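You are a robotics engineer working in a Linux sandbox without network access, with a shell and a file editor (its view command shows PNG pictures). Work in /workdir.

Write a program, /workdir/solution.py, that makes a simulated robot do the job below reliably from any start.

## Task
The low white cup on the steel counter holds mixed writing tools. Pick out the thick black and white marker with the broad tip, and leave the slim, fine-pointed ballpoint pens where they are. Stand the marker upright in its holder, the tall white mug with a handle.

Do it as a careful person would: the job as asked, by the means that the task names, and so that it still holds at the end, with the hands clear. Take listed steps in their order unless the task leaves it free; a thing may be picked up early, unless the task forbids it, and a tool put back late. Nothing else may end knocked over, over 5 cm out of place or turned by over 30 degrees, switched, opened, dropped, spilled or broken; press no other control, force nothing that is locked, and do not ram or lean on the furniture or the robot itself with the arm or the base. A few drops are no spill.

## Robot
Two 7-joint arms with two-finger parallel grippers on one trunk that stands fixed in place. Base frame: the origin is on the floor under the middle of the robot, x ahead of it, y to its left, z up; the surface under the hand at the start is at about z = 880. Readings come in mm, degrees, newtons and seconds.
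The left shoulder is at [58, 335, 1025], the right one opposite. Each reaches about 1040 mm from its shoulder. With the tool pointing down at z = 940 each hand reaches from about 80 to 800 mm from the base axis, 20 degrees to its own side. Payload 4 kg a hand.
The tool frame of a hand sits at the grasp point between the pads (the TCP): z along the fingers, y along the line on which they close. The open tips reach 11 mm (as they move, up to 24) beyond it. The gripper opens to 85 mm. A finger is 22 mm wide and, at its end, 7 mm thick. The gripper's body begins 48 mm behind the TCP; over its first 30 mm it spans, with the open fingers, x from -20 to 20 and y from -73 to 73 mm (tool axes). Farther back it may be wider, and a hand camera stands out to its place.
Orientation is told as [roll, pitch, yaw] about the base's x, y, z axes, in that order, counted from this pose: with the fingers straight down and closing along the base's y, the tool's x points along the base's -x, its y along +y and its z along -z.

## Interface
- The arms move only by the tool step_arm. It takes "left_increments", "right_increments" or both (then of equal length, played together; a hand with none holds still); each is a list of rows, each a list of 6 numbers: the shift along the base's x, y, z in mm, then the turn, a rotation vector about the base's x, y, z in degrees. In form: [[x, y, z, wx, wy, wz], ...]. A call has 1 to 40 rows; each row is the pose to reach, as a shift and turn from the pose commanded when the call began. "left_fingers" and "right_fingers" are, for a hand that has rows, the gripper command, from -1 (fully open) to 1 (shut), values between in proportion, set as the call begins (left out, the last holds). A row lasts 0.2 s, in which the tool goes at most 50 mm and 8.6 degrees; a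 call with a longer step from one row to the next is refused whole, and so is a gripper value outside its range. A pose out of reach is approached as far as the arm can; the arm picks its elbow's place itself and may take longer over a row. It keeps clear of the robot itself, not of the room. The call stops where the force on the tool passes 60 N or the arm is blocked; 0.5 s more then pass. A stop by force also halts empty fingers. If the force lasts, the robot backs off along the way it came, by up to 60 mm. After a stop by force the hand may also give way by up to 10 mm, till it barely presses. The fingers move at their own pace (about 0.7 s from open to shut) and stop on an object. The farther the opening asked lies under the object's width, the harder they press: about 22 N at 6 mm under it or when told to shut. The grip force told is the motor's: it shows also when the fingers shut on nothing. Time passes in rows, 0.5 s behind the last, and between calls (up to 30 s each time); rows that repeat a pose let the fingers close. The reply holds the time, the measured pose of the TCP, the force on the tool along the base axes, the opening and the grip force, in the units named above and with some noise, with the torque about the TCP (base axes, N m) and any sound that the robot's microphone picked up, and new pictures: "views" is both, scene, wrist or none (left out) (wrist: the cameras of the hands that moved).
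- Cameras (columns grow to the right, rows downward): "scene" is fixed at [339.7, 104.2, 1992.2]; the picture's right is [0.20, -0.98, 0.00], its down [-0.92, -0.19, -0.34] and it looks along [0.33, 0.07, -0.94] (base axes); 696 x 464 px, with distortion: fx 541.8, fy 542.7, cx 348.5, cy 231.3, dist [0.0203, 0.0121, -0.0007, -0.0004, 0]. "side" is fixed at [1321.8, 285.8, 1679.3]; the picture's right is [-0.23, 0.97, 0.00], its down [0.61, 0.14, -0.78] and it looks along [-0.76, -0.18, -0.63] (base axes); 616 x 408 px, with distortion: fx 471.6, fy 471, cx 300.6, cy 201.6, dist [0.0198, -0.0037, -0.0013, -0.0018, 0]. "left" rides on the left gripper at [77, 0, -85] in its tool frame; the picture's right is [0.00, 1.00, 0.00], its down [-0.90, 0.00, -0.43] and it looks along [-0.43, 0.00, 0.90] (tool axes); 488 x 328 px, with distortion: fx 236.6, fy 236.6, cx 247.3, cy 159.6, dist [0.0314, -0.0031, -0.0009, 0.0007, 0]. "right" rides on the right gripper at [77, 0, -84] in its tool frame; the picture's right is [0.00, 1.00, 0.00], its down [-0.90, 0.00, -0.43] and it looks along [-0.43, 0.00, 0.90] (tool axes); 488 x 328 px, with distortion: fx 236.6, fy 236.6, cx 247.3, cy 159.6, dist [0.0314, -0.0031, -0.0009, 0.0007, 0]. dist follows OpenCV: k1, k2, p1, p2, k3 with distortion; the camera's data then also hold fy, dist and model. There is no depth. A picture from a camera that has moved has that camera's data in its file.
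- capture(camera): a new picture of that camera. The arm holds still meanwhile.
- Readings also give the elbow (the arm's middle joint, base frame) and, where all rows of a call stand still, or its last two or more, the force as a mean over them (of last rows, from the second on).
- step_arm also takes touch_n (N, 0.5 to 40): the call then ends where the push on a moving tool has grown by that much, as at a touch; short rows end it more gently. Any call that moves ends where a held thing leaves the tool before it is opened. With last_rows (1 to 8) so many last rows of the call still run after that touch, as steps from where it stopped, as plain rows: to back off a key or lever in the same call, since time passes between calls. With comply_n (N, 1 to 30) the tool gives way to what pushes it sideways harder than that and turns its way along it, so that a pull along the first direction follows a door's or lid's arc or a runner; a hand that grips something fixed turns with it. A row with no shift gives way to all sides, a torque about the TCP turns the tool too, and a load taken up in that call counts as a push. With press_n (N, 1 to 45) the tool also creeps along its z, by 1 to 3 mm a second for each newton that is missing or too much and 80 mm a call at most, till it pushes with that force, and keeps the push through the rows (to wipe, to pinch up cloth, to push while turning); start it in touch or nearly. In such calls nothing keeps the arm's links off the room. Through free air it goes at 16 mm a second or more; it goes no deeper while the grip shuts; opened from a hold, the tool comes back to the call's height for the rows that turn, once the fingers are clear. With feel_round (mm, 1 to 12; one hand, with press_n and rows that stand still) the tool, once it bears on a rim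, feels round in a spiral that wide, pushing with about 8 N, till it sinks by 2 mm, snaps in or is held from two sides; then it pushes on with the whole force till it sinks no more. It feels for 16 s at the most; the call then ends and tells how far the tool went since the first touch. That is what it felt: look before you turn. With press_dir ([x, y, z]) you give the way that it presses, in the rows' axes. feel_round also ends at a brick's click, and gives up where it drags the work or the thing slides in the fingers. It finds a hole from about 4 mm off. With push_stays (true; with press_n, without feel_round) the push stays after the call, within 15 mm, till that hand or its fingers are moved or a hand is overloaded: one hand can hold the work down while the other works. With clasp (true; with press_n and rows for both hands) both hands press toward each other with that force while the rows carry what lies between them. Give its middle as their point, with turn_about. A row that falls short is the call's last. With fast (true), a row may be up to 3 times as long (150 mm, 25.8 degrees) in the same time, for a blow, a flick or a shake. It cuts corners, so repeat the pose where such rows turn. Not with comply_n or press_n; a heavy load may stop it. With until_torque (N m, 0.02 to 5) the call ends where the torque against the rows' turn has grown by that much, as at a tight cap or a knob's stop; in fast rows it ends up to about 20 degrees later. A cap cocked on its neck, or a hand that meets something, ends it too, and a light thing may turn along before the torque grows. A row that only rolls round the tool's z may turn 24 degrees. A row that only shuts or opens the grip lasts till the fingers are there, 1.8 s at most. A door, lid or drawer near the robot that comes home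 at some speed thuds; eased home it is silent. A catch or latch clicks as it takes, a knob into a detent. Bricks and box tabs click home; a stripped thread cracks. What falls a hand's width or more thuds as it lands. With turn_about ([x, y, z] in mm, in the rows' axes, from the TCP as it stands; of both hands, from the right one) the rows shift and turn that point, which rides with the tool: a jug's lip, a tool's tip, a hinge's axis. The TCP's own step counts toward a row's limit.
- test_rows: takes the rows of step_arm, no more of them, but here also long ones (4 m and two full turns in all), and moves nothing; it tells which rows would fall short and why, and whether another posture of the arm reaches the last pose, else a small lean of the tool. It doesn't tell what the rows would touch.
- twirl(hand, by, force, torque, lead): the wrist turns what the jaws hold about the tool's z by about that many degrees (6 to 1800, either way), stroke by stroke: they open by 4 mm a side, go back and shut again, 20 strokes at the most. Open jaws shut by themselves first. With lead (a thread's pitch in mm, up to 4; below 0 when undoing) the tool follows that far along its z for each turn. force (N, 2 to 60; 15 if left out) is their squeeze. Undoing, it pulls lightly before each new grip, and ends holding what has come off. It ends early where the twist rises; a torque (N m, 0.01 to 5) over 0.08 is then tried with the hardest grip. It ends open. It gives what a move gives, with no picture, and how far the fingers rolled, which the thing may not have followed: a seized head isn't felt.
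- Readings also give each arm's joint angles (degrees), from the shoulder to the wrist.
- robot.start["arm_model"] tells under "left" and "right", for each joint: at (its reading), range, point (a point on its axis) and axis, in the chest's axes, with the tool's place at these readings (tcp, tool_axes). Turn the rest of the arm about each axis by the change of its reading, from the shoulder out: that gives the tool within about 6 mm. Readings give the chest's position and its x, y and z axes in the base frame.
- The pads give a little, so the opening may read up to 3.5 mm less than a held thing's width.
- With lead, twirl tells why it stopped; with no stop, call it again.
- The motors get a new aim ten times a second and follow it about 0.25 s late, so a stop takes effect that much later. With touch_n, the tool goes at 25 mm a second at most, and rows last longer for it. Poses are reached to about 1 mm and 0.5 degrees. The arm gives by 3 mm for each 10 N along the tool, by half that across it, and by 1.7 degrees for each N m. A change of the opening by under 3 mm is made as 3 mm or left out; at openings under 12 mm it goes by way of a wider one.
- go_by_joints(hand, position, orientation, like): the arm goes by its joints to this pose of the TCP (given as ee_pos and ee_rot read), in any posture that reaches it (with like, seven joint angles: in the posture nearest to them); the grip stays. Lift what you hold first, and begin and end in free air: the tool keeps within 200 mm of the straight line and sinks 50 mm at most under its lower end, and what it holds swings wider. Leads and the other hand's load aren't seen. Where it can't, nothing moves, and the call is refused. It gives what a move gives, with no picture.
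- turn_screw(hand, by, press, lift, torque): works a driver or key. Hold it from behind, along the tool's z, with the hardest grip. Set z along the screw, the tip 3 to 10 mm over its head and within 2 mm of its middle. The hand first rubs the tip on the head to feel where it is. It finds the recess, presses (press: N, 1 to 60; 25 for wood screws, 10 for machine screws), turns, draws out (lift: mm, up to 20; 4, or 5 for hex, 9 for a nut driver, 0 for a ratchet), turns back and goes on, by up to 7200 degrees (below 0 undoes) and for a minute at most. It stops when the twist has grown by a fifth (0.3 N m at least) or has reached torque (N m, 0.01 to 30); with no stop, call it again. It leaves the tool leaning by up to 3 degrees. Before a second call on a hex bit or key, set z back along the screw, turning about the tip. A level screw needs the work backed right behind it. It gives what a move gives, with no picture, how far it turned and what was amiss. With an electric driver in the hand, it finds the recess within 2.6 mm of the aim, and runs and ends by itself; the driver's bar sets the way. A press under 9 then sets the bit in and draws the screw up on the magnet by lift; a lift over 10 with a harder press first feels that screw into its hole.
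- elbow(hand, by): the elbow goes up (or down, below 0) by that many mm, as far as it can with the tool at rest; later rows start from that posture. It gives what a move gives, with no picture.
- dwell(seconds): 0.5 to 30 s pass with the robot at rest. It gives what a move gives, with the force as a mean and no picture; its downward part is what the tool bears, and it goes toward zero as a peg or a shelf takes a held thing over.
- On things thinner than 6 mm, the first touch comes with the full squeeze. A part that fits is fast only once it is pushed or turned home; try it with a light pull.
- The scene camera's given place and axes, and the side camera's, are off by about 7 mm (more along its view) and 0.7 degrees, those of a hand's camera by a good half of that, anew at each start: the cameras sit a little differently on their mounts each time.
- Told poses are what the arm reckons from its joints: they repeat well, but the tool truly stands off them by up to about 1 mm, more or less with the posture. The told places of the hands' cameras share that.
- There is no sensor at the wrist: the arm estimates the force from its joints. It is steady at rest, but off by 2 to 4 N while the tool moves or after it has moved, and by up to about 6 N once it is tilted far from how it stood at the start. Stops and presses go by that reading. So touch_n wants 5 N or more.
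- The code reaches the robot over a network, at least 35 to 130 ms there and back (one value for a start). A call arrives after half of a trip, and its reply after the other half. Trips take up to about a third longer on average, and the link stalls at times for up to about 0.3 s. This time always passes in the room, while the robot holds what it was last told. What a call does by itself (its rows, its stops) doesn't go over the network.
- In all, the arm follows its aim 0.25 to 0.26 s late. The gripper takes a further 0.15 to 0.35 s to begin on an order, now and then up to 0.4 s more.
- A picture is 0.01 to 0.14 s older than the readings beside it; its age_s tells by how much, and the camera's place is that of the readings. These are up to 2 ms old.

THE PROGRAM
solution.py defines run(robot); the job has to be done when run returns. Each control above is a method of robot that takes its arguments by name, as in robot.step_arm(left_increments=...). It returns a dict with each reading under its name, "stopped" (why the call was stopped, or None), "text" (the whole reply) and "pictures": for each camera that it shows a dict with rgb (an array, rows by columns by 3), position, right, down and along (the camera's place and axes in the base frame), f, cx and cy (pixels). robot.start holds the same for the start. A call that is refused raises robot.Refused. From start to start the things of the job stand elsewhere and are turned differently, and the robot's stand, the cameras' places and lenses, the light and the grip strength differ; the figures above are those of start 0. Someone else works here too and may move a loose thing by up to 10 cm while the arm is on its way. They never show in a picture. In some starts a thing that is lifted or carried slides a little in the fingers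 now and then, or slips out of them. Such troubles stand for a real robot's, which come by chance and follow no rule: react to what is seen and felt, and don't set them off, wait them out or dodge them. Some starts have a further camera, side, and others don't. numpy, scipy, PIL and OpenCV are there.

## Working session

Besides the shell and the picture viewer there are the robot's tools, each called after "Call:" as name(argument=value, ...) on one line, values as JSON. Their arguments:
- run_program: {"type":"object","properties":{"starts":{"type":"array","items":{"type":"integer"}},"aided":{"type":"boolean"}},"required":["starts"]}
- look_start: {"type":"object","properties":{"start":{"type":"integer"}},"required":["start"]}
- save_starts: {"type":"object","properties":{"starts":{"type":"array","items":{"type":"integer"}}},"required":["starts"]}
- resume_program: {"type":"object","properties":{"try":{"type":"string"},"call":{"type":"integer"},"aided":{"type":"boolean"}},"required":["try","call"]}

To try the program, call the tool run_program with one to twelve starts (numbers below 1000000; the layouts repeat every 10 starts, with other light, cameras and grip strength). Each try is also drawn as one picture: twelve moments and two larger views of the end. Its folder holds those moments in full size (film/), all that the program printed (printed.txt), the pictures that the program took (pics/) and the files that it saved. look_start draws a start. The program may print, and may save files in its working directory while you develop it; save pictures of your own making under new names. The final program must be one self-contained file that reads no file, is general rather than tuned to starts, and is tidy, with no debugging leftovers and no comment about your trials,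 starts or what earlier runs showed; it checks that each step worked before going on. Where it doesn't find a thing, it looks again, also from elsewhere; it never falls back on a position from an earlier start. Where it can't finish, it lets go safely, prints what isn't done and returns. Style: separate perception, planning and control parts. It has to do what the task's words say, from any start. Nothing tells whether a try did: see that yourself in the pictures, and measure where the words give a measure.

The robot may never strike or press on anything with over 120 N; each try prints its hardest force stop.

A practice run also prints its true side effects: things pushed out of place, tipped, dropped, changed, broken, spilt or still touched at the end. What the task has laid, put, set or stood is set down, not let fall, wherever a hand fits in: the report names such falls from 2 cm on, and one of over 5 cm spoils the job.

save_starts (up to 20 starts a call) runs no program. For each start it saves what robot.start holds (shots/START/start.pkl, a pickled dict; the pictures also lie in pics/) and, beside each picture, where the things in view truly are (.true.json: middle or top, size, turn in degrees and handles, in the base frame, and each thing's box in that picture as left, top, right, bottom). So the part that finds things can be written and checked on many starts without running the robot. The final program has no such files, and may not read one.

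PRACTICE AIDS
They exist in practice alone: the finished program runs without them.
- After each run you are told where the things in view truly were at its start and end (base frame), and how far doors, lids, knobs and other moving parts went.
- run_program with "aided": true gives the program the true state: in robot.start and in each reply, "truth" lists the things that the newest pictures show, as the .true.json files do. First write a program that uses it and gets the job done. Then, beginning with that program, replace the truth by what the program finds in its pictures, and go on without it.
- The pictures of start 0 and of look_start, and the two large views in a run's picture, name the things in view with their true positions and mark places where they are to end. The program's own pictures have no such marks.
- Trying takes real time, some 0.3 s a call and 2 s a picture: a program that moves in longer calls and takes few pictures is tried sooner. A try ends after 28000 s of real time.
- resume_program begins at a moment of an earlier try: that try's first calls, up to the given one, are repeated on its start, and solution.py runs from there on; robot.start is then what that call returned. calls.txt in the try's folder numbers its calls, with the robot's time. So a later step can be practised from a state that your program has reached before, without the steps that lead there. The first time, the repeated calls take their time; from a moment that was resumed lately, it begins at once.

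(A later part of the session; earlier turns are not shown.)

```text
lift2 26.9 err 1  18.9 30.0  mk [787.0, 85.0, 1081.0] yaw -99.0 tilt 41 z [1035.0, 1128.0] inhand [-26.  -0.  33.] mug [674.0, -248.0, 886.0] []
mid 30.1 err 1  18.9 29.6  mk [733.0, -74.0, 1088.0] yaw 13.0 tilt 87 z [1017.0, 1158.0] inhand [-26.  -1.  33.] mug [674.0, -248.0, 886.0] []
near 32.8 err 0  18.9 30.1  mk [606.0, -258.0, 1087.0] yaw 12.0 tilt 87 z [1016.0, 1158.0] inhand [-26.  -0.  33.] mug [674.0, -248.0, 886.0] []
over 34.2 err 1  18.9 29.8  mk [675.0, -247.0, 1087.0] yaw 7.0 tilt 87 z [1016.0, 1157.0] inhand [-27.   0.  33.] mug [674.0, -248.0, 886.0] []
in 38.3 err 0  18.9 30.0  mk [670.0, -249.0, 1007.0] yaw 14.0 tilt 87 z [937.0, 1078.0] inhand [-27.  -0.  33.] mug [674.0, -248.0, 886.0] []
down 43.1 err 7 stopped in row 21 (right hand): the force on the tool changed by as mu 18.9 29.6  mk [670.0, -248.0, 956.0] yaw 13.0 tilt 87 z [885.0, 1027.0] inhand [-26.  -0.  33.] mug [674.0, -248.0, 886.0] []
open 44.1 err 0  30.4 0.0  mk [688.0, -244.0, 953.0] yaw 14.0 tilt 76 z [883.0, 1023.0] inhand [-14.  -2.  47.] mug [674.0, -248.0, 886.0] []
up 46.4 err 1  30.4 0.1  mk [688.0, -244.0, 953.0] yaw 14.0 tilt 76 z [883.0, 1023.0] inhand [-38.  -1. 107.] mug [674.0, -248.0, 886.0] []
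away 48.2 err 1  30.4 0.0  mk [688.0, -244.0, 953.0] yaw 14.0 tilt 76 z [883.0, 1023.0] inhand [-14.  -1. 203.] mug [674.0, -248.0, 886.0] []

start 5: the program ran to its end; ended at 49 s after 19 calls; force stops 0; side effects: none; picture: runs/003_start5/film.png
truly, at the start (base frame, mm): board marker middle [797.0, 184.0, 938.0], turned -103.0 degrees; mug top [715.0, -268.0, 886.0], turned -165.0 degrees; dish cloth middle [489.0, -250.0, 898.0], its own corners [[386.0, -205.0, 881.0], [458.0, -249.0, 881.0], [529.0, -241.0, 881.0], [501.0, -160.0, 881.0]], 27% lying open; dish cloth middle [403.0, -428.0, 897.0], its own corners [[413.0, -326.0, 891.0], [434.0, -444.0, 881.0], [363.0, -539.0, 881.0], [343.0, -327.0, 881.0]], 34% lying open; mug middle [697.0, -273.0, 936.0], turned -165.0 degrees; calculator seven key middle [596.0, 7.0, 899.0], slid to -0.0 (shut 0.0, open 2.0); calculator times key middle [611.0, 78.0, 899.0], slid to -0.0 (shut 0.0, open 2.0); calculator nine key middle [606.0, 54.0, 899.0], slid to -0.0 (shut 0.0, open 2.0); calculator eight key middle [601.0, 31.0, 899.0], slid to -0.0 (shut 0.0, open 2.0); calculator four key middle [619.0, 2.0, 899.0], slid to -0.0 (shut 0.0, open 2.0); calculator middle [615.0, 40.0, 890.0], turned 78.0 degrees; calculator one key middle [642.0, -2.0, 899.0], slid to -0.0 (shut 0.0, open 2.0); calculator minus key middle [634.0, 73.0, 899.0], slid to -0.0 (shut 0.0, open 2.0); calculator six key middle [629.0, 49.0, 899.0], slid to -0.0 (shut 0.0, open 2.0); calculator five key middle [624.0, 26.0, 899.0], slid to -0.0 (shut 0.0, open 2.0); ballpoint pen middle [579.0, 289.0, 885.0], turned -32.0 degrees
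truly, at the end (base frame, mm): board marker middle [729.0, -267.0, 953.0], turned 6.0 degrees; mug top [715.0, -268.0, 886.0], turned -165.0 degrees; mug middle [697.0, -273.0, 936.0], turned -165.0 degrees; dish cloth middle [489.0, -250.0, 898.0], its own corners [[386.0, -205.0, 881.0], [458.0, -249.0, 881.0], [529.0, -241.0, 881.0], [501.0, -160.0, 881.0]], 27% lying open; ballpoint pen middle [515.0, 504.0, 885.0], turned 2.0 degrees; tissue box middle [385.0, 618.0, 924.0], turned -86.0 degrees; dish cloth middle [403.0, -428.0, 897.0], its own corners [[413.0, -326.0, 891.0], [434.0, -444.0, 881.0], [363.0, -539.0, 881.0], [343.0, -327.0, 881.0]], 34% lying open; mobile phone middle [635.0, 390.0, 886.0], turned 18.0 degrees; ballpoint pen middle [579.0, 289.0, 885.0], turned -32.0 degrees; calculator clear key middle [665.0, -7.0, 899.0], slid to -0.0 (shut 0.0, open 2.0); calculator one key middle [642.0, -2.0, 899.0], slid to -0.0 (shut 0.0, open 2.0); calculator four key middle [619.0, 2.0, 899.0], slid to -0.0 (shut 0.0, open 2.0); order book cover middle [555.0, 615.0, 889.0], turned to -0.0 degrees (shut 0.0, open 170.0); calculator seven key middle [596.0, 7.0, 899.0], slid to -0.0 (shut 0.0, open 2.0); order book middle [555.0, 615.0, 884.0], turned -85.0 degrees; calculator zero key middle [670.0, 16.0, 899.0], slid to -0.0 (shut 0.0, open 2.0)
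truly, parts that move: calculator seven key slides from 0 (shut) to 2 (open) mm: -0 at the start, -0 to -0 on the way, -0 at the end; calculator times key slides from 0 (shut) to 2 (open) mm: -0 at the start, -0 to -0 on the way, -0 at the end; calculator nine key slides from 0 (shut) to 2 (open) mm: -0 at the start, -0 to -0 on the way, -0 at the end; calculator eight key slides from 0 (shut) to 2 (open) mm: -0 at the start, -0 to -0 on the way, -0 at the end; calculator four key slides from 0 (shut) to 2 (open) mm: -0 at the start, -0 to -0 on the way, -0 at the end; calculator one key slides from 0 (shut) to 2 (open) mm: -0 at the start, -0 to -0 on the way, -0 at the end; calculator minus key slides from 0 (shut) to 2 (open) mm: -0 at the start, -0 to -0 on the way, -0 at the end; calculator six key slides from 0 (shut) to 2 (open) mm: -0 at the start, -0 to -0 on the way, -0 at the end
, 'yaw': -103.0, 'tilt': 42, 'foot_top_z': [897.0, 980.0]}, 'mug': array([ 715., -268.,  886.])}
park 3.8 err 1  85.1 0.0  mk [797.0, 184.0, 938.0] yaw -103.0 tilt 42 z [897.0, 980.0] inhand [-383. -185.  243.] mug [715.0, -268.0, 886.0] []
half 7.0 err 1  85.1 0.1  mk [797.0, 184.0, 938.0] yaw -103.0 tilt 42 z [897.0, 980.0] inhand [384. 316. 222.] mug [715.0, -268.0, 886.0] []
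survey 10.4 err 1  85.1 0.1  mk [797.0, 184.0, 938.0] yaw -103.0 tilt 42 z [897.0, 980.0] inhand [ -40. -333.  282.] mug [715.0, -268.0, 886.0] []
look1 13.4 err 1  85.1 0.0  mk [797.0, 184.0, 938.0] yaw -103.0 tilt 42 z [897.0, 980.0] inhand [-22. -30. 166.] []
look2 15.5 err 1  85.1 0.1  mk [797.0, 184.0, 938.0] yaw -103.0 tilt 42 z [897.0, 980.0] inhand [  4. -57. 166.] []
pre 18.6 err 0  85.1 0.1  mk [797.0, 184.0, 938.0] yaw -103.0 tilt 42 z [897.0, 980.0] inhand [-27.   0. 102.] []
pre 19.6 err 0  42.8 0.1  mk [797.0, 184.0, 938.0] yaw -103.0 tilt 42 z [897.0, 980.0] inhand [-27.   0. 102.] []
at 21.5 err 1  42.8 0.0  mk [797.0, 184.0, 938.0] yaw -103.0 tilt 42 z [897.0, 980.0] inhand [-26.  -1.  32.] []
shut 23.0 err 1  18.8 30.5  mk [798.0, 184.0, 938.0] yaw -98.0 tilt 39 z [892.0, 984.0] inhand [-27.   0.  33.] []
lift1 25.0 err 0  18.8 30.7  mk [792.0, 160.0, 974.0] yaw -98.0 tilt 39 z [928.0, 1021.0] inhand [-27.  -0.  33.] []
lift2 27.4 err 0  18.8 30.8  mk [786.0, 135.0, 1081.0] yaw -98.0 tilt 39 z [1034.0, 1127.0] inhand [-27.  -1.  32.] []
mid 30.8 err 1  18.8 30.6  mk [752.0, -59.0, 1088.0] yaw 12.0 tilt 87 z [1018.0, 1159.0] inhand [-27.  -0.  33.] []
near 33.6 err 0  18.8 31.7  mk [647.0, -278.0, 1088.0] yaw 18.0 tilt 87 z [1017.0, 1158.0] inhand [-26.  -0.  33.] mug [715.0, -268.0, 886.0] []
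over 35.0 err 1  18.8 30.9  mk [716.0, -267.0, 1088.0] yaw 18.0 tilt 87 z [1017.0, 1158.0] inhand [-27.  -1.  32.] []
in 39.3 err 0  18.8 30.4  mk [710.0, -268.0, 1008.0] yaw 12.0 tilt 87 z [937.0, 1079.0] inhand [-27.  -1.  32.] []
down 44.2 err 6 stopped in row 21 (right hand): the force on the tool changed by as mu 18.8 30.5  mk [711.0, -268.0, 956.0] yaw 15.0 tilt 87 z [885.0, 1027.0] inhand [-27.  -0.  32.] []
open 45.2 err 0  30.0 0.2  mk [729.0, -267.0, 953.0] yaw 6.0 tilt 75 z [883.0, 1023.0] inhand [-15.   2.  46.] []
up 47.4 err 1  30.0 0.1  mk [729.0, -267.0, 953.0] yaw 6.0 tilt 75 z [883.0, 1023.0] inhand [-38.   1. 106.] []
away 49.2 err 1  30.0 0.1  mk [729.0, -267.0, 953.0] yaw 6.0 tilt 75 z [883.0, 1023.0] inhand [-15.   1. 202.] mug [715.0, -268.0, 886.0] []

start 6: the program ran to its end; ended at 49 s after 19 calls; force stops 0; side effects: none; picture: runs/003_start6/film.png
truly, at the start (base frame, mm): board marker middle [797.0, 184.0, 938.0], turned -103.0 degrees; mug top [731.0, -96.0, 886.0], turned -13.0 degrees; dish cloth middle [489.0, -250.0, 898.0], its own corners [[386.0, -205.0, 881.0], [458.0, -249.0, 881.0], [529.0, -241.0, 881.0], [501.0, -160.0, 881.0]], 27% lying open; calculator seven key middle [596.0, 7.0, 899.0], slid to -0.0 (shut 0.0, open 2.0); calculator four key middle [619.0, 2.0, 899.0], slid to -0.0 (shut 0.0, open 2.0); calculator eight key middle [601.0, 31.0, 899.0], slid to -0.0 (shut 0.0, open 2.0); calculator one key middle [642.0, -3.0, 899.0], slid to -0.0 (shut 0.0, open 2.0); calculator five key middle [624.0, 26.0, 899.0], slid to -0.0 (shut 0.0, open 2.0); calculator nine key middle [606.0, 54.0, 899.0], slid to -0.0 (shut 0.0, open 2.0); calculator middle [615.0, 40.0, 890.0], turned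 78.0 degrees; calculator clear key middle [665.0, -8.0, 899.0], slid to -0.0 (shut 0.0, open 2.0); calculator two key middle [647.0, 21.0, 899.0], slid to -0.0 (shut 0.0, open 2.0); calculator six key middle [629.0, 49.0, 899.0], slid to -0.0 (shut 0.0, open 2.0); mug middle [749.0, -100.0, 936.0], turned -13.0 degrees; dish cloth middle [403.0, -428.0, 897.0], its own corners [[413.0, -327.0, 891.0], [433.0, -444.0, 881.0], [363.0, -539.0, 881.0], [343.0, -327.0, 881.0]], 34% lying open; calculator times key middle [611.0, 78.0, 899.0], slid to -0.0 (shut 0.0, open 2.0)
truly, at the end (base frame, mm): board marker middle [745.0, -99.0, 952.0], turned -4.0 degrees; mug top [731.0, -96.0, 886.0], turned -13.0 degrees; mug middle [749.0, -100.0, 936.0], turned -13.0 degrees; calculator one key middle [642.0, -3.0, 899.0], slid to -0.0 (shut 0.0, open 2.0); calculator clear key middle [665.0, -8.0, 899.0], slid to -0.0 (shut 0.0, open 2.0); calculator four key middle [619.0, 2.0, 899.0], slid to -0.0 (shut 0.0, open 2.0); calculator seven key middle [596.0, 7.0, 899.0], slid to -0.0 (shut 0.0, open 2.0); calculator two key middle [647.0, 21.0, 899.0], slid to -0.0 (shut 0.0, open 2.0); calculator zero key middle [670.0, 16.0, 899.0], slid to -0.0 (shut 0.0, open 2.0); calculator five key middle [624.0, 26.0, 899.0], slid to -0.0 (shut 0.0, open 2.0); calculator eight key middle [601.0, 31.0, 899.0], slid to -0.0 (shut 0.0, open 2.0); calculator three key middle [652.0, 44.0, 899.0], slid to -0.0 (shut 0.0, open 2.0); calculator divide key middle [675.0, 39.0, 899.0], slid to -0.0 (shut 0.0, open 2.0); calculator six key middle [629.0, 49.0, 899.0], slid to -0.0 (shut 0.0, open 2.0); calculator nine key middle [606.0, 54.0, 899.0], slid to -0.0 (shut 0.0, open 2.0); calculator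 middle [615.0, 40.0, 890.0], turned 78.0 degrees
truly, parts that move: calculator seven key slides from 0 (shut) to 2 (open) mm: -0 at the start, -0 to -0 on the way, -0 at the end; calculator four key slides from 0 (shut) to 2 (open) mm: -0 at the start, -0 to -0 on the way, -0 at the end; calculator eight key slides from 0 (shut) to 2 (open) mm: -0 at the start, -0 to -0 on the way, -0 at the end; calculator one key slides from 0 (shut) to 2 (open) mm: -0 at the start, -0 to -0 on the way, -0 at the end; calculator five key slides from 0 (shut) to 2 (open) mm: -0 at the start, -0 to -0 on the way, -0 at the end; calculator nine key slides from 0 (shut) to 2 (open) mm: -0 at the start, -0 to -0 on the way, -0 at the end; calculator clear key slides from 0 (shut) to 2 (open) mm: -0 at the start, -0 to -0 on the way, -0 at the end; calculator two key slides from 0 (shut) to 2 (open) mm: -0 at the start, -0 to -0 on the way, -0 at the end
tre': [797.0, 184.0, 938.0], 'size': [140.0, 18.0, 16.0], 'yaw': -103.0, 'tilt': 42, 'foot_top_z': [897.0, 980.0]}, 'mug': array([731., -96., 886.])}
park 3.5 err 0  85.2 0.0  mk [797.0, 184.0, 938.0] yaw -103.0 tilt 42 z [897.0, 980.0] inhand [-383. -184.  243.] mug [731.0, -96.0, 886.0] []
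half 6.8 err 0  85.2 0.0  mk [797.0, 184.0, 938.0] yaw -103.0 tilt 42 z [897.0, 980.0] inhand [384. 317. 222.] mug [731.0, -96.0, 886.0] []
survey 10.2 err 1  85.2 0.1  mk [797.0, 184.0, 938.0] yaw -103.0 tilt 42 z [897.0, 980.0] inhand [ -41. -333.  280.] mug [731.0, -96.0, 886.0] []
look1 13.2 err 1  85.2 0.2  mk [797.0, 184.0, 938.0] yaw -103.0 tilt 42 z [897.0, 980.0] inhand [-21. -32. 166.] mug [731.0, -96.0, 886.0] []
look2 15.1 err 1  85.2 0.0  mk [797.0, 184.0, 938.0] yaw -103.0 tilt 42 z [897.0, 980.0] inhand [  4. -56. 167.] []
pre 18.1 err 0  85.2 0.0  mk [797.0, 184.0, 938.0] yaw -103.0 tilt 42 z [897.0, 980.0] inhand [-26.   1. 102.] []
pre 19.6 err 0  42.4 0.0  mk [797.0, 184.0, 938.0] yaw -103.0 tilt 42 z [897.0, 980.0] inhand [-27.  -1. 102.] []
at 21.5 err 0  42.4 0.0  mk [797.0, 184.0, 938.0] yaw -103.0 tilt 42 z [897.0, 980.0] inhand [-27.  -0.  32.] []
shut 22.5 err 1  18.8 28.5  mk [798.0, 184.0, 938.0] yaw -98.0 tilt 40 z [892.0, 984.0] inhand [-26.  -1.  32.] []
lift1 24.5 err 1  18.8 29.3  mk [792.0, 158.0, 975.0] yaw -98.0 tilt 40 z [929.0, 1021.0] inhand [-26.  -0.  32.] []
lift2 26.9 err 1  18.8 28.9  mk [787.0, 134.0, 1082.0] yaw -98.0 tilt 40 z [1036.0, 1128.0] inhand [-25.  -1.  32.] []
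mid 30.1 err 1  18.8 29.5  mk [761.0, 27.0, 1089.0] yaw 11.0 tilt 87 z [1018.0, 1159.0] inhand [-25.  -0.  32.] []
near 32.4 err 0  18.8 29.5  mk [662.0, -106.0, 1090.0] yaw 25.0 tilt 88 z [1019.0, 1160.0] inhand [-25.  -0.  31.] mug [731.0, -96.0, 886.0] []
over 33.8 err 1  18.8 28.8  mk [732.0, -95.0, 1089.0] yaw 16.0 tilt 87 z [1018.0, 1159.0] inhand [-25.  -0.  31.] []
in 37.8 err 1  18.8 28.3  mk [727.0, -97.0, 1010.0] yaw 15.0 tilt 87 z [939.0, 1080.0] inhand [-26.  -0.  31.] []
down 42.6 err 5  18.4 29.5  mk [726.0, -96.0, 956.0] yaw 13.0 tilt 87 z [885.0, 1027.0] inhand [-26.  -1.  31.] []
open 44.5 err 4  30.0 0.2  mk [745.0, -99.0, 952.0] yaw -4.0 tilt 72 z [883.0, 1022.0] inhand [-12.   5.  43.] []
up 46.7 err 0  30.0 0.0  mk [745.0, -99.0, 952.0] yaw -4.0 tilt 72 z [883.0, 1022.0] inhand [-37.   5. 105.] []
away 48.6 err 0  30.0 0.1  mk [745.0, -99.0, 952.0] yaw -4.0 tilt 72 z [883.0, 1022.0] inhand [-15.   5. 202.] mug [731.0, -96.0, 886.0] []

start 7: the program ran to its end; ended at 48 s after 19 calls; force stops 0; side effects: none; picture: runs/003_start7/film.png
truly, at the start (base frame, mm): board marker middle [797.0, 134.0, 938.0], turned -103.0 degrees; mug top [746.0, -360.0, 886.0], turned -132.0 degrees; dish cloth middle [489.0, -300.0, 898.0], its own corners [[386.0, -255.0, 881.0], [458.0, -299.0, 881.0], [529.0, -291.0, 881.0], [501.0, -210.0, 881.0]], 27% lying open; ballpoint pen middle [579.0, 239.0, 885.0], turned -32.0 degrees; calculator times key middle [611.0, 28.0, 899.0], slid to -0.0 (shut 0.0, open 2.0); calculator nine key middle [606.0, 4.0, 899.0], slid to -0.0 (shut 0.0, open 2.0); calculator minus key middle [634.0, 23.0, 899.0], slid to -0.0 (shut 0.0, open 2.0); calculator eight key middle [601.0, -19.0,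 899.0], slid to -0.0 (shut 0.0, open 2.0); calculator seven key middle [596.0, -43.0, 899.0], slid to -0.0 (shut 0.0, open 2.0); calculator six key middle [629.0, -1.0, 899.0], slid to -0.0 (shut 0.0, open 2.0); calculator middle [615.0, -10.0, 890.0], turned 78.0 degrees; calculator five key middle [624.0, -24.0, 899.0], slid to -0.0 (shut 0.0, open 2.0); dish cloth middle [403.0, -478.0, 897.0], its own corners [[413.0, -377.0, 891.0], [433.0, -494.0, 881.0], [363.0, -589.0, 881.0], [343.0, -377.0, 881.0]], 34% lying open; calculator plus key middle [657.0, 18.0, 899.0], slid to -0.0 (shut 0.0, open 2.0); calculator four key middle [619.0, -48.0, 899.0], slid to -0.0 (shut 0.0, open 2.0); calculator three key middle [652.0, -6.0, 899.0], slid to -0.0 (shut 0.0, open 2.0)
truly, at the end (base frame, mm): board marker middle [761.0, -362.0, 953.0], turned -2.0 degrees; mug top [746.0, -360.0, 886.0], turned -132.0 degrees; mug middle [734.0, -374.0, 936.0], turned -132.0 degrees; dish cloth middle [489.0, -300.0, 898.0], its own corners [[386.0, -255.0, 881.0], [458.0, -299.0, 881.0], [529.0, -291.0, 881.0], [501.0, -210.0, 881.0]], 27% lying open; ballpoint pen middle [515.0, 453.0, 885.0], turned 2.0 degrees; tissue box middle [385.0, 568.0, 924.0], turned -86.0 degrees; order book cover middle [555.0, 565.0, 889.0], turned to -0.0 degrees (shut 0.0, open 170.0); dish cloth middle [403.0, -478.0, 897.0], its own corners [[413.0, -377.0, 891.0], [433.0, -494.0, 881.0], [363.0, -589.0, 881.0], [343.0, -377.0, 881.0]], 34% lying open; order book middle [555.0, 565.0, 884.0], turned -85.0 degrees; mobile phone middle [635.0, 340.0, 886.0], turned 18.0 degrees; ballpoint pen middle [579.0, 239.0, 885.0], turned -32.0 degrees; tissue box middle [395.0, 705.0, 924.0], turned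 -87.0 degrees; calculator clear key middle [665.0, -58.0, 899.0], slid to -0.0 (shut 0.0, open 2.0); calculator one key middle [642.0, -53.0, 899.0], slid to -0.0 (shut 0.0, open 2.0); top counter drawer middle [757.0, -349.0, 744.0], slid to 0.0 (shut 0.0, open 460.0); calculator four key middle [619.0, -48.0, 899.0], slid to -0.0 (shut 0.0, open 2.0)
truly, parts that move: calculator times key slides from 0 (shut) to 2 (open) mm: -0 at the start, -0 to -0 on the way, -0 at the end; calculator nine key slides from 0 (shut) to 2 (open) mm: -0 at the start, -0 to -0 on the way, -0 at the end; calculator minus key slides from 0 (shut) to 2 (open) mm: -0 at the start, -0 to -0 on the way, -0 at the end; calculator eight key slides from 0 (shut) to 2 (open) mm: -0 at the start, -0 to -0 on the way, -0 at the end; calculator seven key slides from 0 (shut) to 2 (open) mm: -0 at the start, -0 to -0 on the way, -0 at the end; calculator six key slides from 0 (shut) to 2 (open) mm: -0 at the start, -0 to -0 on the way, -0 at the end; calculator five key slides from 0 (shut) to 2 (open) mm: -0 at the start, -0 to -0 on the way, -0 at the end; calculator plus key slides from 0 (shut) to 2 (open) mm: -0 at the start, -0 to -0 on the way, -0 at the end
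]
survey 10.0 err 1  85.3 0.1  mk [797.0, 134.0, 938.0] yaw -103.0 tilt 42 z [897.0, 980.0] inhand [ -44. -285.  280.] mug [746.0, -360.0, 886.0] []
look1 12.5 err 1  85.3 0.1  mk [797.0, 134.0, 938.0] yaw -103.0 tilt 42 z [897.0, 980.0] inhand [-21. -30. 167.] mug [746.0, -360.0, 886.0] []
look2 14.3 err 0  85.3 0.1  mk [797.0, 134.0, 938.0] yaw -103.0 tilt 42 z [897.0, 980.0] inhand [  4. -56. 166.] mug [746.0, -360.0, 886.0] []
pre 17.2 err 1  85.3 0.0  mk [797.0, 134.0, 938.0] yaw -103.0 tilt 42 z [897.0, 980.0] inhand [-27.   1. 102.] mug [746.0, -360.0, 886.0] []
pre 18.8 err 1  42.4 0.0  mk [797.0, 134.0, 938.0] yaw -103.0 tilt 42 z [897.0, 980.0] inhand [-27.  -1. 101.] mug [746.0, -360.0, 886.0] []
at 20.6 err 1  42.4 0.1  mk [797.0, 134.0, 938.0] yaw -103.0 tilt 42 z [897.0, 980.0] inhand [-27.  -0.  32.] mug [746.0, -360.0, 886.0] []
shut 22.0 err 1  18.8 37.8  mk [798.0, 134.0, 938.0] yaw -98.0 tilt 38 z [893.0, 984.0] inhand [-27.   0.  34.] mug [746.0, -360.0, 886.0] []
lift1 24.0 err 0  18.8 37.5  mk [793.0, 110.0, 974.0] yaw -98.0 tilt 39 z [928.0, 1020.0] inhand [-26.  -0.  33.] mug [746.0, -360.0, 886.0] []
lift2 26.4 err 1  18.8 37.8  mk [787.0, 85.0, 1080.0] yaw -98.0 tilt 39 z [1034.0, 1127.0] inhand [-27.  -0.  34.] mug [746.0, -360.0, 886.0] []
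mid 29.6 err 0  18.8 37.9  mk [768.0, -129.0, 1087.0] yaw 9.0 tilt 87 z [1016.0, 1157.0] inhand [-27.  -0.  33.] mug [746.0, -360.0, 886.0] []
near 32.5 err 1  18.8 37.8  mk [678.0, -371.0, 1087.0] yaw 16.0 tilt 87 z [1016.0, 1158.0] inhand [-27.   0.  34.] mug [746.0, -360.0, 886.0] []
over 33.9 err 1  18.8 37.9  mk [747.0, -359.0, 1086.0] yaw 16.0 tilt 87 z [1015.0, 1157.0] inhand [-27.  -0.  34.] mug [746.0, -360.0, 886.0] []
in 37.9 err 1  18.8 37.9  mk [742.0, -361.0, 1006.0] yaw 10.0 tilt 87 z [936.0, 1077.0] inhand [-27.   0.  34.] mug [746.0, -360.0, 886.0] []
down 42.5 err 7 stopped in row 20 (right hand): the force on the tool changed by as mu 18.8 37.7  mk [742.0, -361.0, 956.0] yaw 10.0 tilt 87 z [885.0, 1027.0] inhand [-27.   0.  34.] mug [746.0, -360.0, 886.0] []
open 43.5 err 0  30.0 0.0  mk [761.0, -362.0, 953.0] yaw -2.0 tilt 73 z [883.0, 1022.0] inhand [-15.   4.  48.] mug [746.0, -360.0, 886.0] []
up 45.6 err 0  30.0 0.0  mk [761.0, -362.0, 953.0] yaw -2.0 tilt 73 z [883.0, 1022.0] inhand [-38.   4. 107.] mug [746.0, -360.0, 886.0] []
away 47.8 err 1  30.0 0.0  mk [761.0, -362.0, 953.0] yaw -2.0 tilt 73 z [883.0, 1022.0] inhand [-16.   3. 204.] mug [746.0, -360.0, 886.0] []

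start 8: the program ran to its end; ended at 48 s after 19 calls; force stops 0; side effects: none; picture: runs/003_start8/film.png
truly, at the start (base frame, mm): board marker middle [797.0, 184.0, 938.0], turned -103.0 degrees; mug top [660.0, -243.0, 886.0], turned 18.0 degrees; dish cloth middle [489.0, -250.0, 898.0], its own corners [[386.0, -205.0, 881.0], [458.0, -249.0, 881.0], [529.0, -241.0, 881.0], [501.0, -160.0, 881.0]], 27% lying open; dish cloth middle [403.0, -428.0, 897.0], its own corners [[413.0, -327.0, 891.0], [433.0, -444.0, 881.0], [363.0, -539.0, 881.0], [343.0, -327.0, 881.0]], 34% lying open; mug middle [678.0, -238.0, 936.0], turned 18.0 degrees; calculator seven key middle [596.0, 7.0, 899.0], slid to -0.0 (shut 0.0, open 2.0); calculator four key middle [619.0, 2.0, 899.0], slid to -0.0 (shut 0.0, open 2.0); calculator eight key middle [601.0, 31.0, 899.0], slid to -0.0 (shut 0.0, open 2.0); calculator one key middle [642.0, -3.0, 899.0], slid to -0.0 (shut 0.0, open 2.0); calculator five key middle [624.0, 26.0, 899.0], slid to -0.0 (shut 0.0, open 2.0); calculator clear key middle [665.0, -8.0, 899.0], slid to -0.0 (shut 0.0, open 2.0); calculator middle [615.0, 40.0, 890.0], turned 78.0 degrees; calculator nine key middle [606.0, 54.0, 899.0], slid to -0.0 (shut 0.0, open 2.0); calculator two key middle [647.0, 21.0, 899.0], slid to -0.0 (shut 0.0, open 2.0); calculator six key middle [629.0, 49.0, 899.0], slid to -0.0 (shut 0.0, open 2.0); calculator zero key middle [670.0, 16.0, 899.0], slid to -0.0 (shut 0.0, open 2.0)
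truly, at the end (base frame, mm): board marker middle [672.0, -239.0, 952.0], turned 12.0 degrees; mug top [660.0, -243.0, 886.0], turned 18.0 degrees; mug middle [678.0, -238.0, 936.0], turned 18.0 degrees; dish cloth middle [489.0, -250.0, 898.0], its own corners [[386.0, -205.0, 881.0], [458.0, -249.0, 881.0], [529.0, -241.0, 881.0], [501.0, -160.0, 881.0]], 27% lying open; ballpoint pen middle [515.0, 503.0, 885.0], turned 2.0 degrees; dish cloth middle [403.0, -428.0, 897.0], its own corners [[413.0, -327.0, 891.0], [433.0, -444.0, 881.0], [363.0, -539.0, 881.0], [343.0, -327.0, 881.0]], 34% lying open; tissue box middle [385.0, 618.0, 924.0], turned -86.0 degrees; calculator four key middle [619.0, 2.0, 899.0], slid to -0.0 (shut 0.0, open 2.0); calculator seven key middle [596.0, 7.0, 899.0], slid to -0.0 (shut 0.0, open 2.0); calculator one key middle [642.0, -3.0, 899.0], slid to -0.0 (shut 0.0, open 2.0); mobile phone middle [635.0, 390.0, 886.0], turned 18.0 degrees; calculator clear key middle [665.0, -8.0, 899.0], slid to -0.0 (shut 0.0, open 2.0); ballpoint pen middle [579.0, 289.0, 885.0], turned -32.0 degrees; order book cover middle [555.0, 615.0, 889.0], turned to -0.0 degrees (shut 0.0, open 170.0); calculator five key middle [624.0, 26.0, 899.0], slid to -0.0 (shut 0.0, open 2.0); calculator eight key middle [601.0, 31.0, 899.0], slid to -0.0 (shut 0.0, open 2.0)
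truly, parts that move: calculator seven key slides from 0 (shut) to 2 (open) mm: -0 at the start, -0 to -0 on the way, -0 at the end; calculator four key slides from 0 (shut) to 2 (open) mm: -0 at the start, -0 to -0 on the way, -0 at the end; calculator eight key slides from 0 (shut) to 2 (open) mm: -0 at the start, -0 to -0 on the way, -0 at the end; calculator one key slides from 0 (shut) to 2 (open) mm: -0 at the start, -0 to -0 on the way, -0 at the end; calculator five key slides from 0 (shut) to 2 (open) mm: -0 at the start, -0 to -0 on the way, -0 at the end; calculator clear key slides from 0 (shut) to 2 (open) mm: -0 at the start, -0 to -0 on the way, -0 at the end; calculator nine key slides from 0 (shut) to 2 (open) mm: -0 at the start, -0 to -0 on the way, -0 at the end; calculator two key slides from 0 (shut) to 2 (open) mm: -0 at the start, -0 to -0 on the way, -0 at the end
]
survey 10.1 err 1  85.2 0.2  mk [797.0, 184.0, 938.0] yaw -103.0 tilt 42 z [897.0, 980.0] inhand [ -42. -333.  279.] mug [660.0, -243.0, 886.0] []
look1 13.0 err 0  85.2 0.0  mk [797.0, 184.0, 938.0] yaw -103.0 tilt 42 z [897.0, 980.0] inhand [-22. -30. 167.] mug [660.0, -243.0, 886.0] []
look2 15.0 err 1  85.2 0.1  mk [797.0, 184.0, 938.0] yaw -103.0 tilt 42 z [897.0, 980.0] inhand [  5. -56. 166.] mug [660.0, -243.0, 886.0] []
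pre 17.9 err 0  85.2 0.0  mk [797.0, 184.0, 938.0] yaw -103.0 tilt 42 z [897.0, 980.0] inhand [-27.   1. 103.] mug [660.0, -243.0, 886.0] []
pre 19.4 err 1  42.4 0.1  mk [797.0, 184.0, 938.0] yaw -103.0 tilt 42 z [897.0, 980.0] inhand [-27.  -0. 102.] mug [660.0, -243.0, 886.0] []
at 21.1 err 1  42.4 0.0  mk [797.0, 184.0, 938.0] yaw -103.0 tilt 42 z [897.0, 980.0] inhand [-28.   0.  32.] mug [660.0, -243.0, 886.0] []
shut 22.5 err 2  18.8 41.7  mk [798.0, 184.0, 940.0] yaw -99.0 tilt 41 z [894.0, 986.0] inhand [-26.  -1.  33.] mug [660.0, -243.0, 886.0] []
lift1 24.5 err 1  18.8 42.1  mk [792.0, 159.0, 974.0] yaw -99.0 tilt 40 z [927.0, 1020.0] inhand [-27.  -1.  32.] mug [660.0, -243.0, 886.0] []
lift2 26.8 err 0  18.8 42.9  mk [787.0, 135.0, 1080.0] yaw -99.0 tilt 40 z [1034.0, 1127.0] inhand [-26.  -0.  33.] mug [660.0, -243.0, 886.0] []
mid 30.0 err 0  18.8 42.6  mk [725.0, -46.0, 1089.0] yaw 14.0 tilt 88 z [1018.0, 1159.0] inhand [-26.  -1.  32.] mug [660.0, -243.0, 886.0] []
near 32.7 err 0  18.4 43.0  mk [590.0, -253.0, 1088.0] yaw 13.0 tilt 87 z [1018.0, 1159.0] inhand [-28.  -1.  32.] mug [660.0, -243.0, 886.0] []
over 34.1 err 1  18.4 42.7  mk [659.0, -242.0, 1087.0] yaw 13.0 tilt 87 z [1016.0, 1158.0] inhand [-28.  -1.  32.] mug [660.0, -243.0, 886.0] []
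in 38.0 err 1  18.4 42.5  mk [654.0, -244.0, 1009.0] yaw 6.0 tilt 87 z [938.0, 1079.0] inhand [-28.  -1.  31.] mug [660.0, -243.0, 886.0] []
down 42.7 err 6 stopped in row 21 (right hand): the force on the tool changed by as mu 18.4 43.5  mk [654.0, -243.0, 956.0] yaw 12.0 tilt 87 z [885.0, 1027.0] inhand [-28.  -0.  31.] mug [660.0, -243.0, 886.0] []
open 43.6 err 0  29.6 0.0  mk [672.0, -239.0, 952.0] yaw 12.0 tilt 78 z [883.0, 1022.0] inhand [-16.  -2.  46.] mug [660.0, -243.0, 886.0] []
up 45.8 err 1  29.6 0.1  mk [672.0, -239.0, 952.0] yaw 12.0 tilt 78 z [883.0, 1022.0] inhand [-39.  -1. 105.] mug [660.0, -243.0, 886.0] []
away 47.5 err 0  29.6 0.1  mk [672.0, -239.0, 952.0] yaw 12.0 tilt 78 z [883.0, 1022.0] inhand [-17.  -2. 202.] mug [660.0, -243.0, 886.0] []

start 9: the program ran to its end; ended at 51 s after 19 calls; force stops 0; side effects: pen a was pushed out of place; picture: runs/003_start9/film.png
truly, at the start (base frame, mm): board marker middle [847.0, 134.0, 938.0], turned -103.0 degrees; mug top [782.0, -328.0, 886.0], turned -6.0 degrees; dish cloth middle [539.0, -300.0, 898.0], its own corners [[436.0, -255.0, 881.0], [508.0, -299.0, 881.0], [579.0, -291.0, 881.0], [551.0, -210.0, 881.0]], 27% lying open; dish cloth middle [453.0, -478.0, 897.0], its own corners [[463.0, -377.0, 891.0], [483.0, -494.0, 881.0], [413.0, -589.0, 881.0], [393.0, -377.0, 881.0]], 34% lying open; calculator seven key middle [646.0, -43.0, 899.0], slid to -0.0 (shut 0.0, open 2.0); calculator four key middle [669.0, -48.0, 899.0], slid to -0.0 (shut 0.0, open 2.0); calculator eight key middle [651.0, -19.0, 899.0], slid to -0.0 (shut 0.0, open 2.0); calculator five key middle [674.0, -24.0, 899.0], slid to -0.0 (shut 0.0, open 2.0); calculator one key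 middle [692.0, -53.0, 899.0], slid to -0.0 (shut 0.0, open 2.0); calculator nine key middle [656.0, 4.0, 899.0], slid to -0.0 (shut 0.0, open 2.0); calculator middle [665.0, -10.0, 890.0], turned 78.0 degrees; calculator times key middle [661.0, 28.0, 899.0], slid to -0.0 (shut 0.0, open 2.0); calculator two key middle [697.0, -29.0, 899.0], slid to -0.0 (shut 0.0, open 2.0); calculator six key middle [679.0, -1.0, 899.0], slid to -0.0 (shut 0.0, open 2.0); ballpoint pen middle [629.0, 239.0, 885.0], turned -32.0 degrees; calculator clear key middle [715.0, -58.0, 899.0], slid to -0.0 (shut 0.0, open 2.0)
truly, at the end (base frame, mm): board marker middle [796.0, -327.0, 952.0], turned 4.0 degrees; mug top [782.0, -328.0, 886.0], turned -6.0 degrees; mug middle [800.0, -330.0, 936.0], turned -6.0 degrees; dish cloth middle [539.0, -300.0, 898.0], its own corners [[436.0, -255.0, 881.0], [508.0, -299.0, 881.0], [579.0, -291.0, 881.0], [551.0, -210.0, 881.0]], 27% lying open; tissue box middle [435.0, 568.0, 924.0], turned -86.0 degrees; ballpoint pen middle [565.0, 453.0, 885.0], turned 2.0 degrees; dish cloth middle [453.0, -478.0, 897.0], its own corners [[463.0, -377.0, 891.0], [483.0, -494.0, 881.0], [413.0, -589.0, 881.0], [393.0, -377.0, 881.0]], 34% lying open; order book cover middle [605.0, 565.0, 889.0], turned to -0.0 degrees (shut 0.0, open 170.0); order book middle [605.0, 565.0, 884.0], turned -85.0 degrees; calculator clear key middle [715.0, -58.0, 899.0], slid to -0.0 (shut 0.0, open 2.0); calculator one key middle [692.0, -53.0, 899.0], slid to -0.0 (shut 0.0, open 2.0); calculator four key middle [669.0, -48.0, 899.0], slid to -0.0 (shut 0.0, open 2.0); calculator seven key middle [646.0, -43.0, 899.0], slid to -0.0 (shut 0.0, open 2.0); tissue box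 middle [445.0, 705.0, 924.0], turned -87.0 degrees; calculator zero key middle [720.0, -34.0, 899.0], slid to -0.0 (shut 0.0, open 2.0); calculator two key middle [697.0, -29.0, 899.0], slid to -0.0 (shut 0.0, open 2.0)
truly, parts that move: calculator seven key slides from 0 (shut) to 2 (open) mm: -0 at the start, -0 to -0 on the way, -0 at the end; calculator four key slides from 0 (shut) to 2 (open) mm: -0 at the start, -0 to -0 on the way, -0 at the end; calculator eight key slides from 0 (shut) to 2 (open) mm: -0 at the start, -0 to -0 on the way, -0 at the end; calculator five key slides from 0 (shut) to 2 (open) mm: -0 at the start, -0 to -0 on the way, -0 at the end; calculator one key slides from 0 (shut) to 2 (open) mm: -0 at the start, -0 to -0 on the way, -0 at the end; calculator nine key slides from 0 (shut) to 2 (open) mm: -0 at the start, -0 to -0 on the way, -0 at the end; calculator times key slides from 0 (shut) to 2 (open) mm: -0 at the start, -0 to -0 on the way, -0 at the end; calculator two key slides from 0 (shut) to 2 (open) mm: -0 at the start, -0 to -0 on the way, -0 at the end
 'size': [140.0, 18.0, 16.0], 'yaw': -103.0, 'tilt': 42, 'foot_top_z': [897.0, 980.0]}, 'mug': array([ 782., -328.,  886.])}
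park 3.7 err 0  85.1 0.0  mk [847.0, 134.0, 938.0] yaw -103.0 tilt 42 z [897.0, 980.0] inhand [-442. -225.  241.] mug [782.0, -328.0, 886.0] []
half 7.0 err 0  85.1 0.1  mk [847.0, 134.0, 938.0] yaw -103.0 tilt 42 z [897.0, 980.0] inhand [335. 367. 220.] mug [782.0, -328.0, 886.0] []
survey 10.4 err 1  85.1 0.1  mk [847.0, 134.0, 938.0] yaw -103.0 tilt 42 z [897.0, 980.0] inhand [  -3. -286.  311.] []
look1 13.2 err 1  85.1 0.1  mk [847.0, 134.0, 938.0] yaw -103.0 tilt 42 z [897.0, 980.0] inhand [-21. -30. 167.] []
look2 15.2 err 1  85.1 0.0  mk [847.0, 134.0, 938.0] yaw -103.0 tilt 42 z [897.0, 980.0] inhand [  5. -56. 166.] []
pre 18.2 err 1  85.1 0.0  mk [847.0, 134.0, 938.0] yaw -103.0 tilt 42 z [897.0, 980.0] inhand [-27.   0. 103.] []
pre 19.8 err 1  42.8 0.1  mk [847.0, 134.0, 938.0] yaw -103.0 tilt 42 z [897.0, 980.0] inhand [-26.  -0. 101.] []
at 21.7 err 1  42.8 0.1  mk [847.0, 134.0, 938.0] yaw -103.0 tilt 42 z [897.0, 980.0] inhand [-26.  -0.  33.] []
shut 23.3 err 1  18.8 20.9  mk [848.0, 133.0, 938.0] yaw -99.0 tilt 40 z [892.0, 984.0] inhand [-27.   0.  32.] []
lift1 25.4 err 1  18.8 20.7  mk [841.0, 109.0, 975.0] yaw -99.0 tilt 40 z [929.0, 1021.0] inhand [-26.  -0.  32.] []
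lift2 27.8 err 1  18.8 21.1  mk [836.0, 85.0, 1081.0] yaw -99.0 tilt 40 z [1035.0, 1127.0] inhand [-27.   0.  32.] []
mid 31.1 err 1  18.8 20.9  mk [811.0, -114.0, 1088.0] yaw 13.0 tilt 87 z [1017.0, 1158.0] inhand [-26.  -1.  32.] []
near 34.0 err 1  18.8 20.9  mk [712.0, -337.0, 1088.0] yaw 10.0 tilt 87 z [1017.0, 1158.0] inhand [-27.  -1.  32.] mug [782.0, -328.0, 886.0] []
over 35.5 err 1  18.8 20.7  mk [783.0, -327.0, 1088.0] yaw 10.0 tilt 87 z [1017.0, 1159.0] inhand [-27.  -1.  32.] []
in 39.8 err 1  18.8 20.8  mk [777.0, -328.0, 1008.0] yaw 10.0 tilt 87 z [937.0, 1078.0] inhand [-27.  -1.  32.] []
down 44.7 err 6 stopped in row 21 (right hand): the force on the tool changed by as mu 18.8 20.7  mk [776.0, -328.0, 956.0] yaw 6.0 tilt 86 z [885.0, 1027.0] inhand [-27.  -1.  32.] []
open 46.2 err 0  29.6 0.1  mk [796.0, -327.0, 952.0] yaw 4.0 tilt 73 z [883.0, 1022.0] inhand [-15.   1.  48.] []
up 48.5 err 1  29.6 0.1  mk [796.0, -327.0, 952.0] yaw 4.0 tilt 73 z [883.0, 1022.0] inhand [-38.   1. 106.] []
away 50.6 err 1  29.6 0.1  mk [796.0, -327.0, 952.0] yaw 4.0 tilt 73 z [883.0, 1022.0] inhand [-15.   1. 205.] mug [782.0, -328.0, 886.0] []

start 10: the program ran to its end; ended at 47 s after 19 calls; force stops 0; side effects: pen a was pushed out of place; picture: runs/003_start10/film.png
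truly, at the start (base frame, mm): board marker middle [797.0, 84.0, 938.0], turned -103.0 degrees; mug top [646.0, -359.0, 886.0], turned 88.0 degrees; dish cloth middle [489.0, -350.0, 898.0], its own corners [[386.0, -305.0, 881.0], [458.0, -349.0, 881.0], [529.0, -341.0, 881.0], [501.0, -260.0, 881.0]], 27% lying open; ballpoint pen middle [579.0, 189.0, 885.0], turned -32.0 degrees; mug middle [647.0, -340.0, 936.0], turned 88.0 degrees; calculator seven key middle [596.0, -93.0, 899.0], slid to -0.0 (shut 0.0, open 2.0); calculator times key middle [611.0, -22.0, 899.0], slid to -0.0 (shut 0.0, open 2.0); calculator nine key middle [606.0, -46.0, 899.0], slid to -0.0 (shut 0.0, open 2.0); calculator four key middle [619.0, -98.0, 899.0], slid to -0.0 (shut 0.0, open 2.0); dish cloth middle [403.0, -528.0, 897.0], its own corners [[413.0, -426.0, 891.0], [434.0, -544.0, 881.0], [363.0, -639.0, 881.0], [343.0, -427.0, 881.0]], 34% lying open; calculator eight key middle [601.0, -69.0, 899.0], slid to -0.0 (shut 0.0, open 2.0); calculator minus key middle [634.0, -27.0, 899.0], slid to -0.0 (shut 0.0, open 2.0); calculator one key middle [642.0, -102.0, 899.0], slid to -0.0 (shut 0.0, open 2.0); calculator five key middle [624.0, -74.0, 899.0], slid to -0.0 (shut 0.0, open 2.0); calculator middle [615.0, -60.0, 890.0], turned 78.0 degrees; calculator six key middle [629.0, -51.0, 899.0], slid to -0.0 (shut 0.0, open 2.0)
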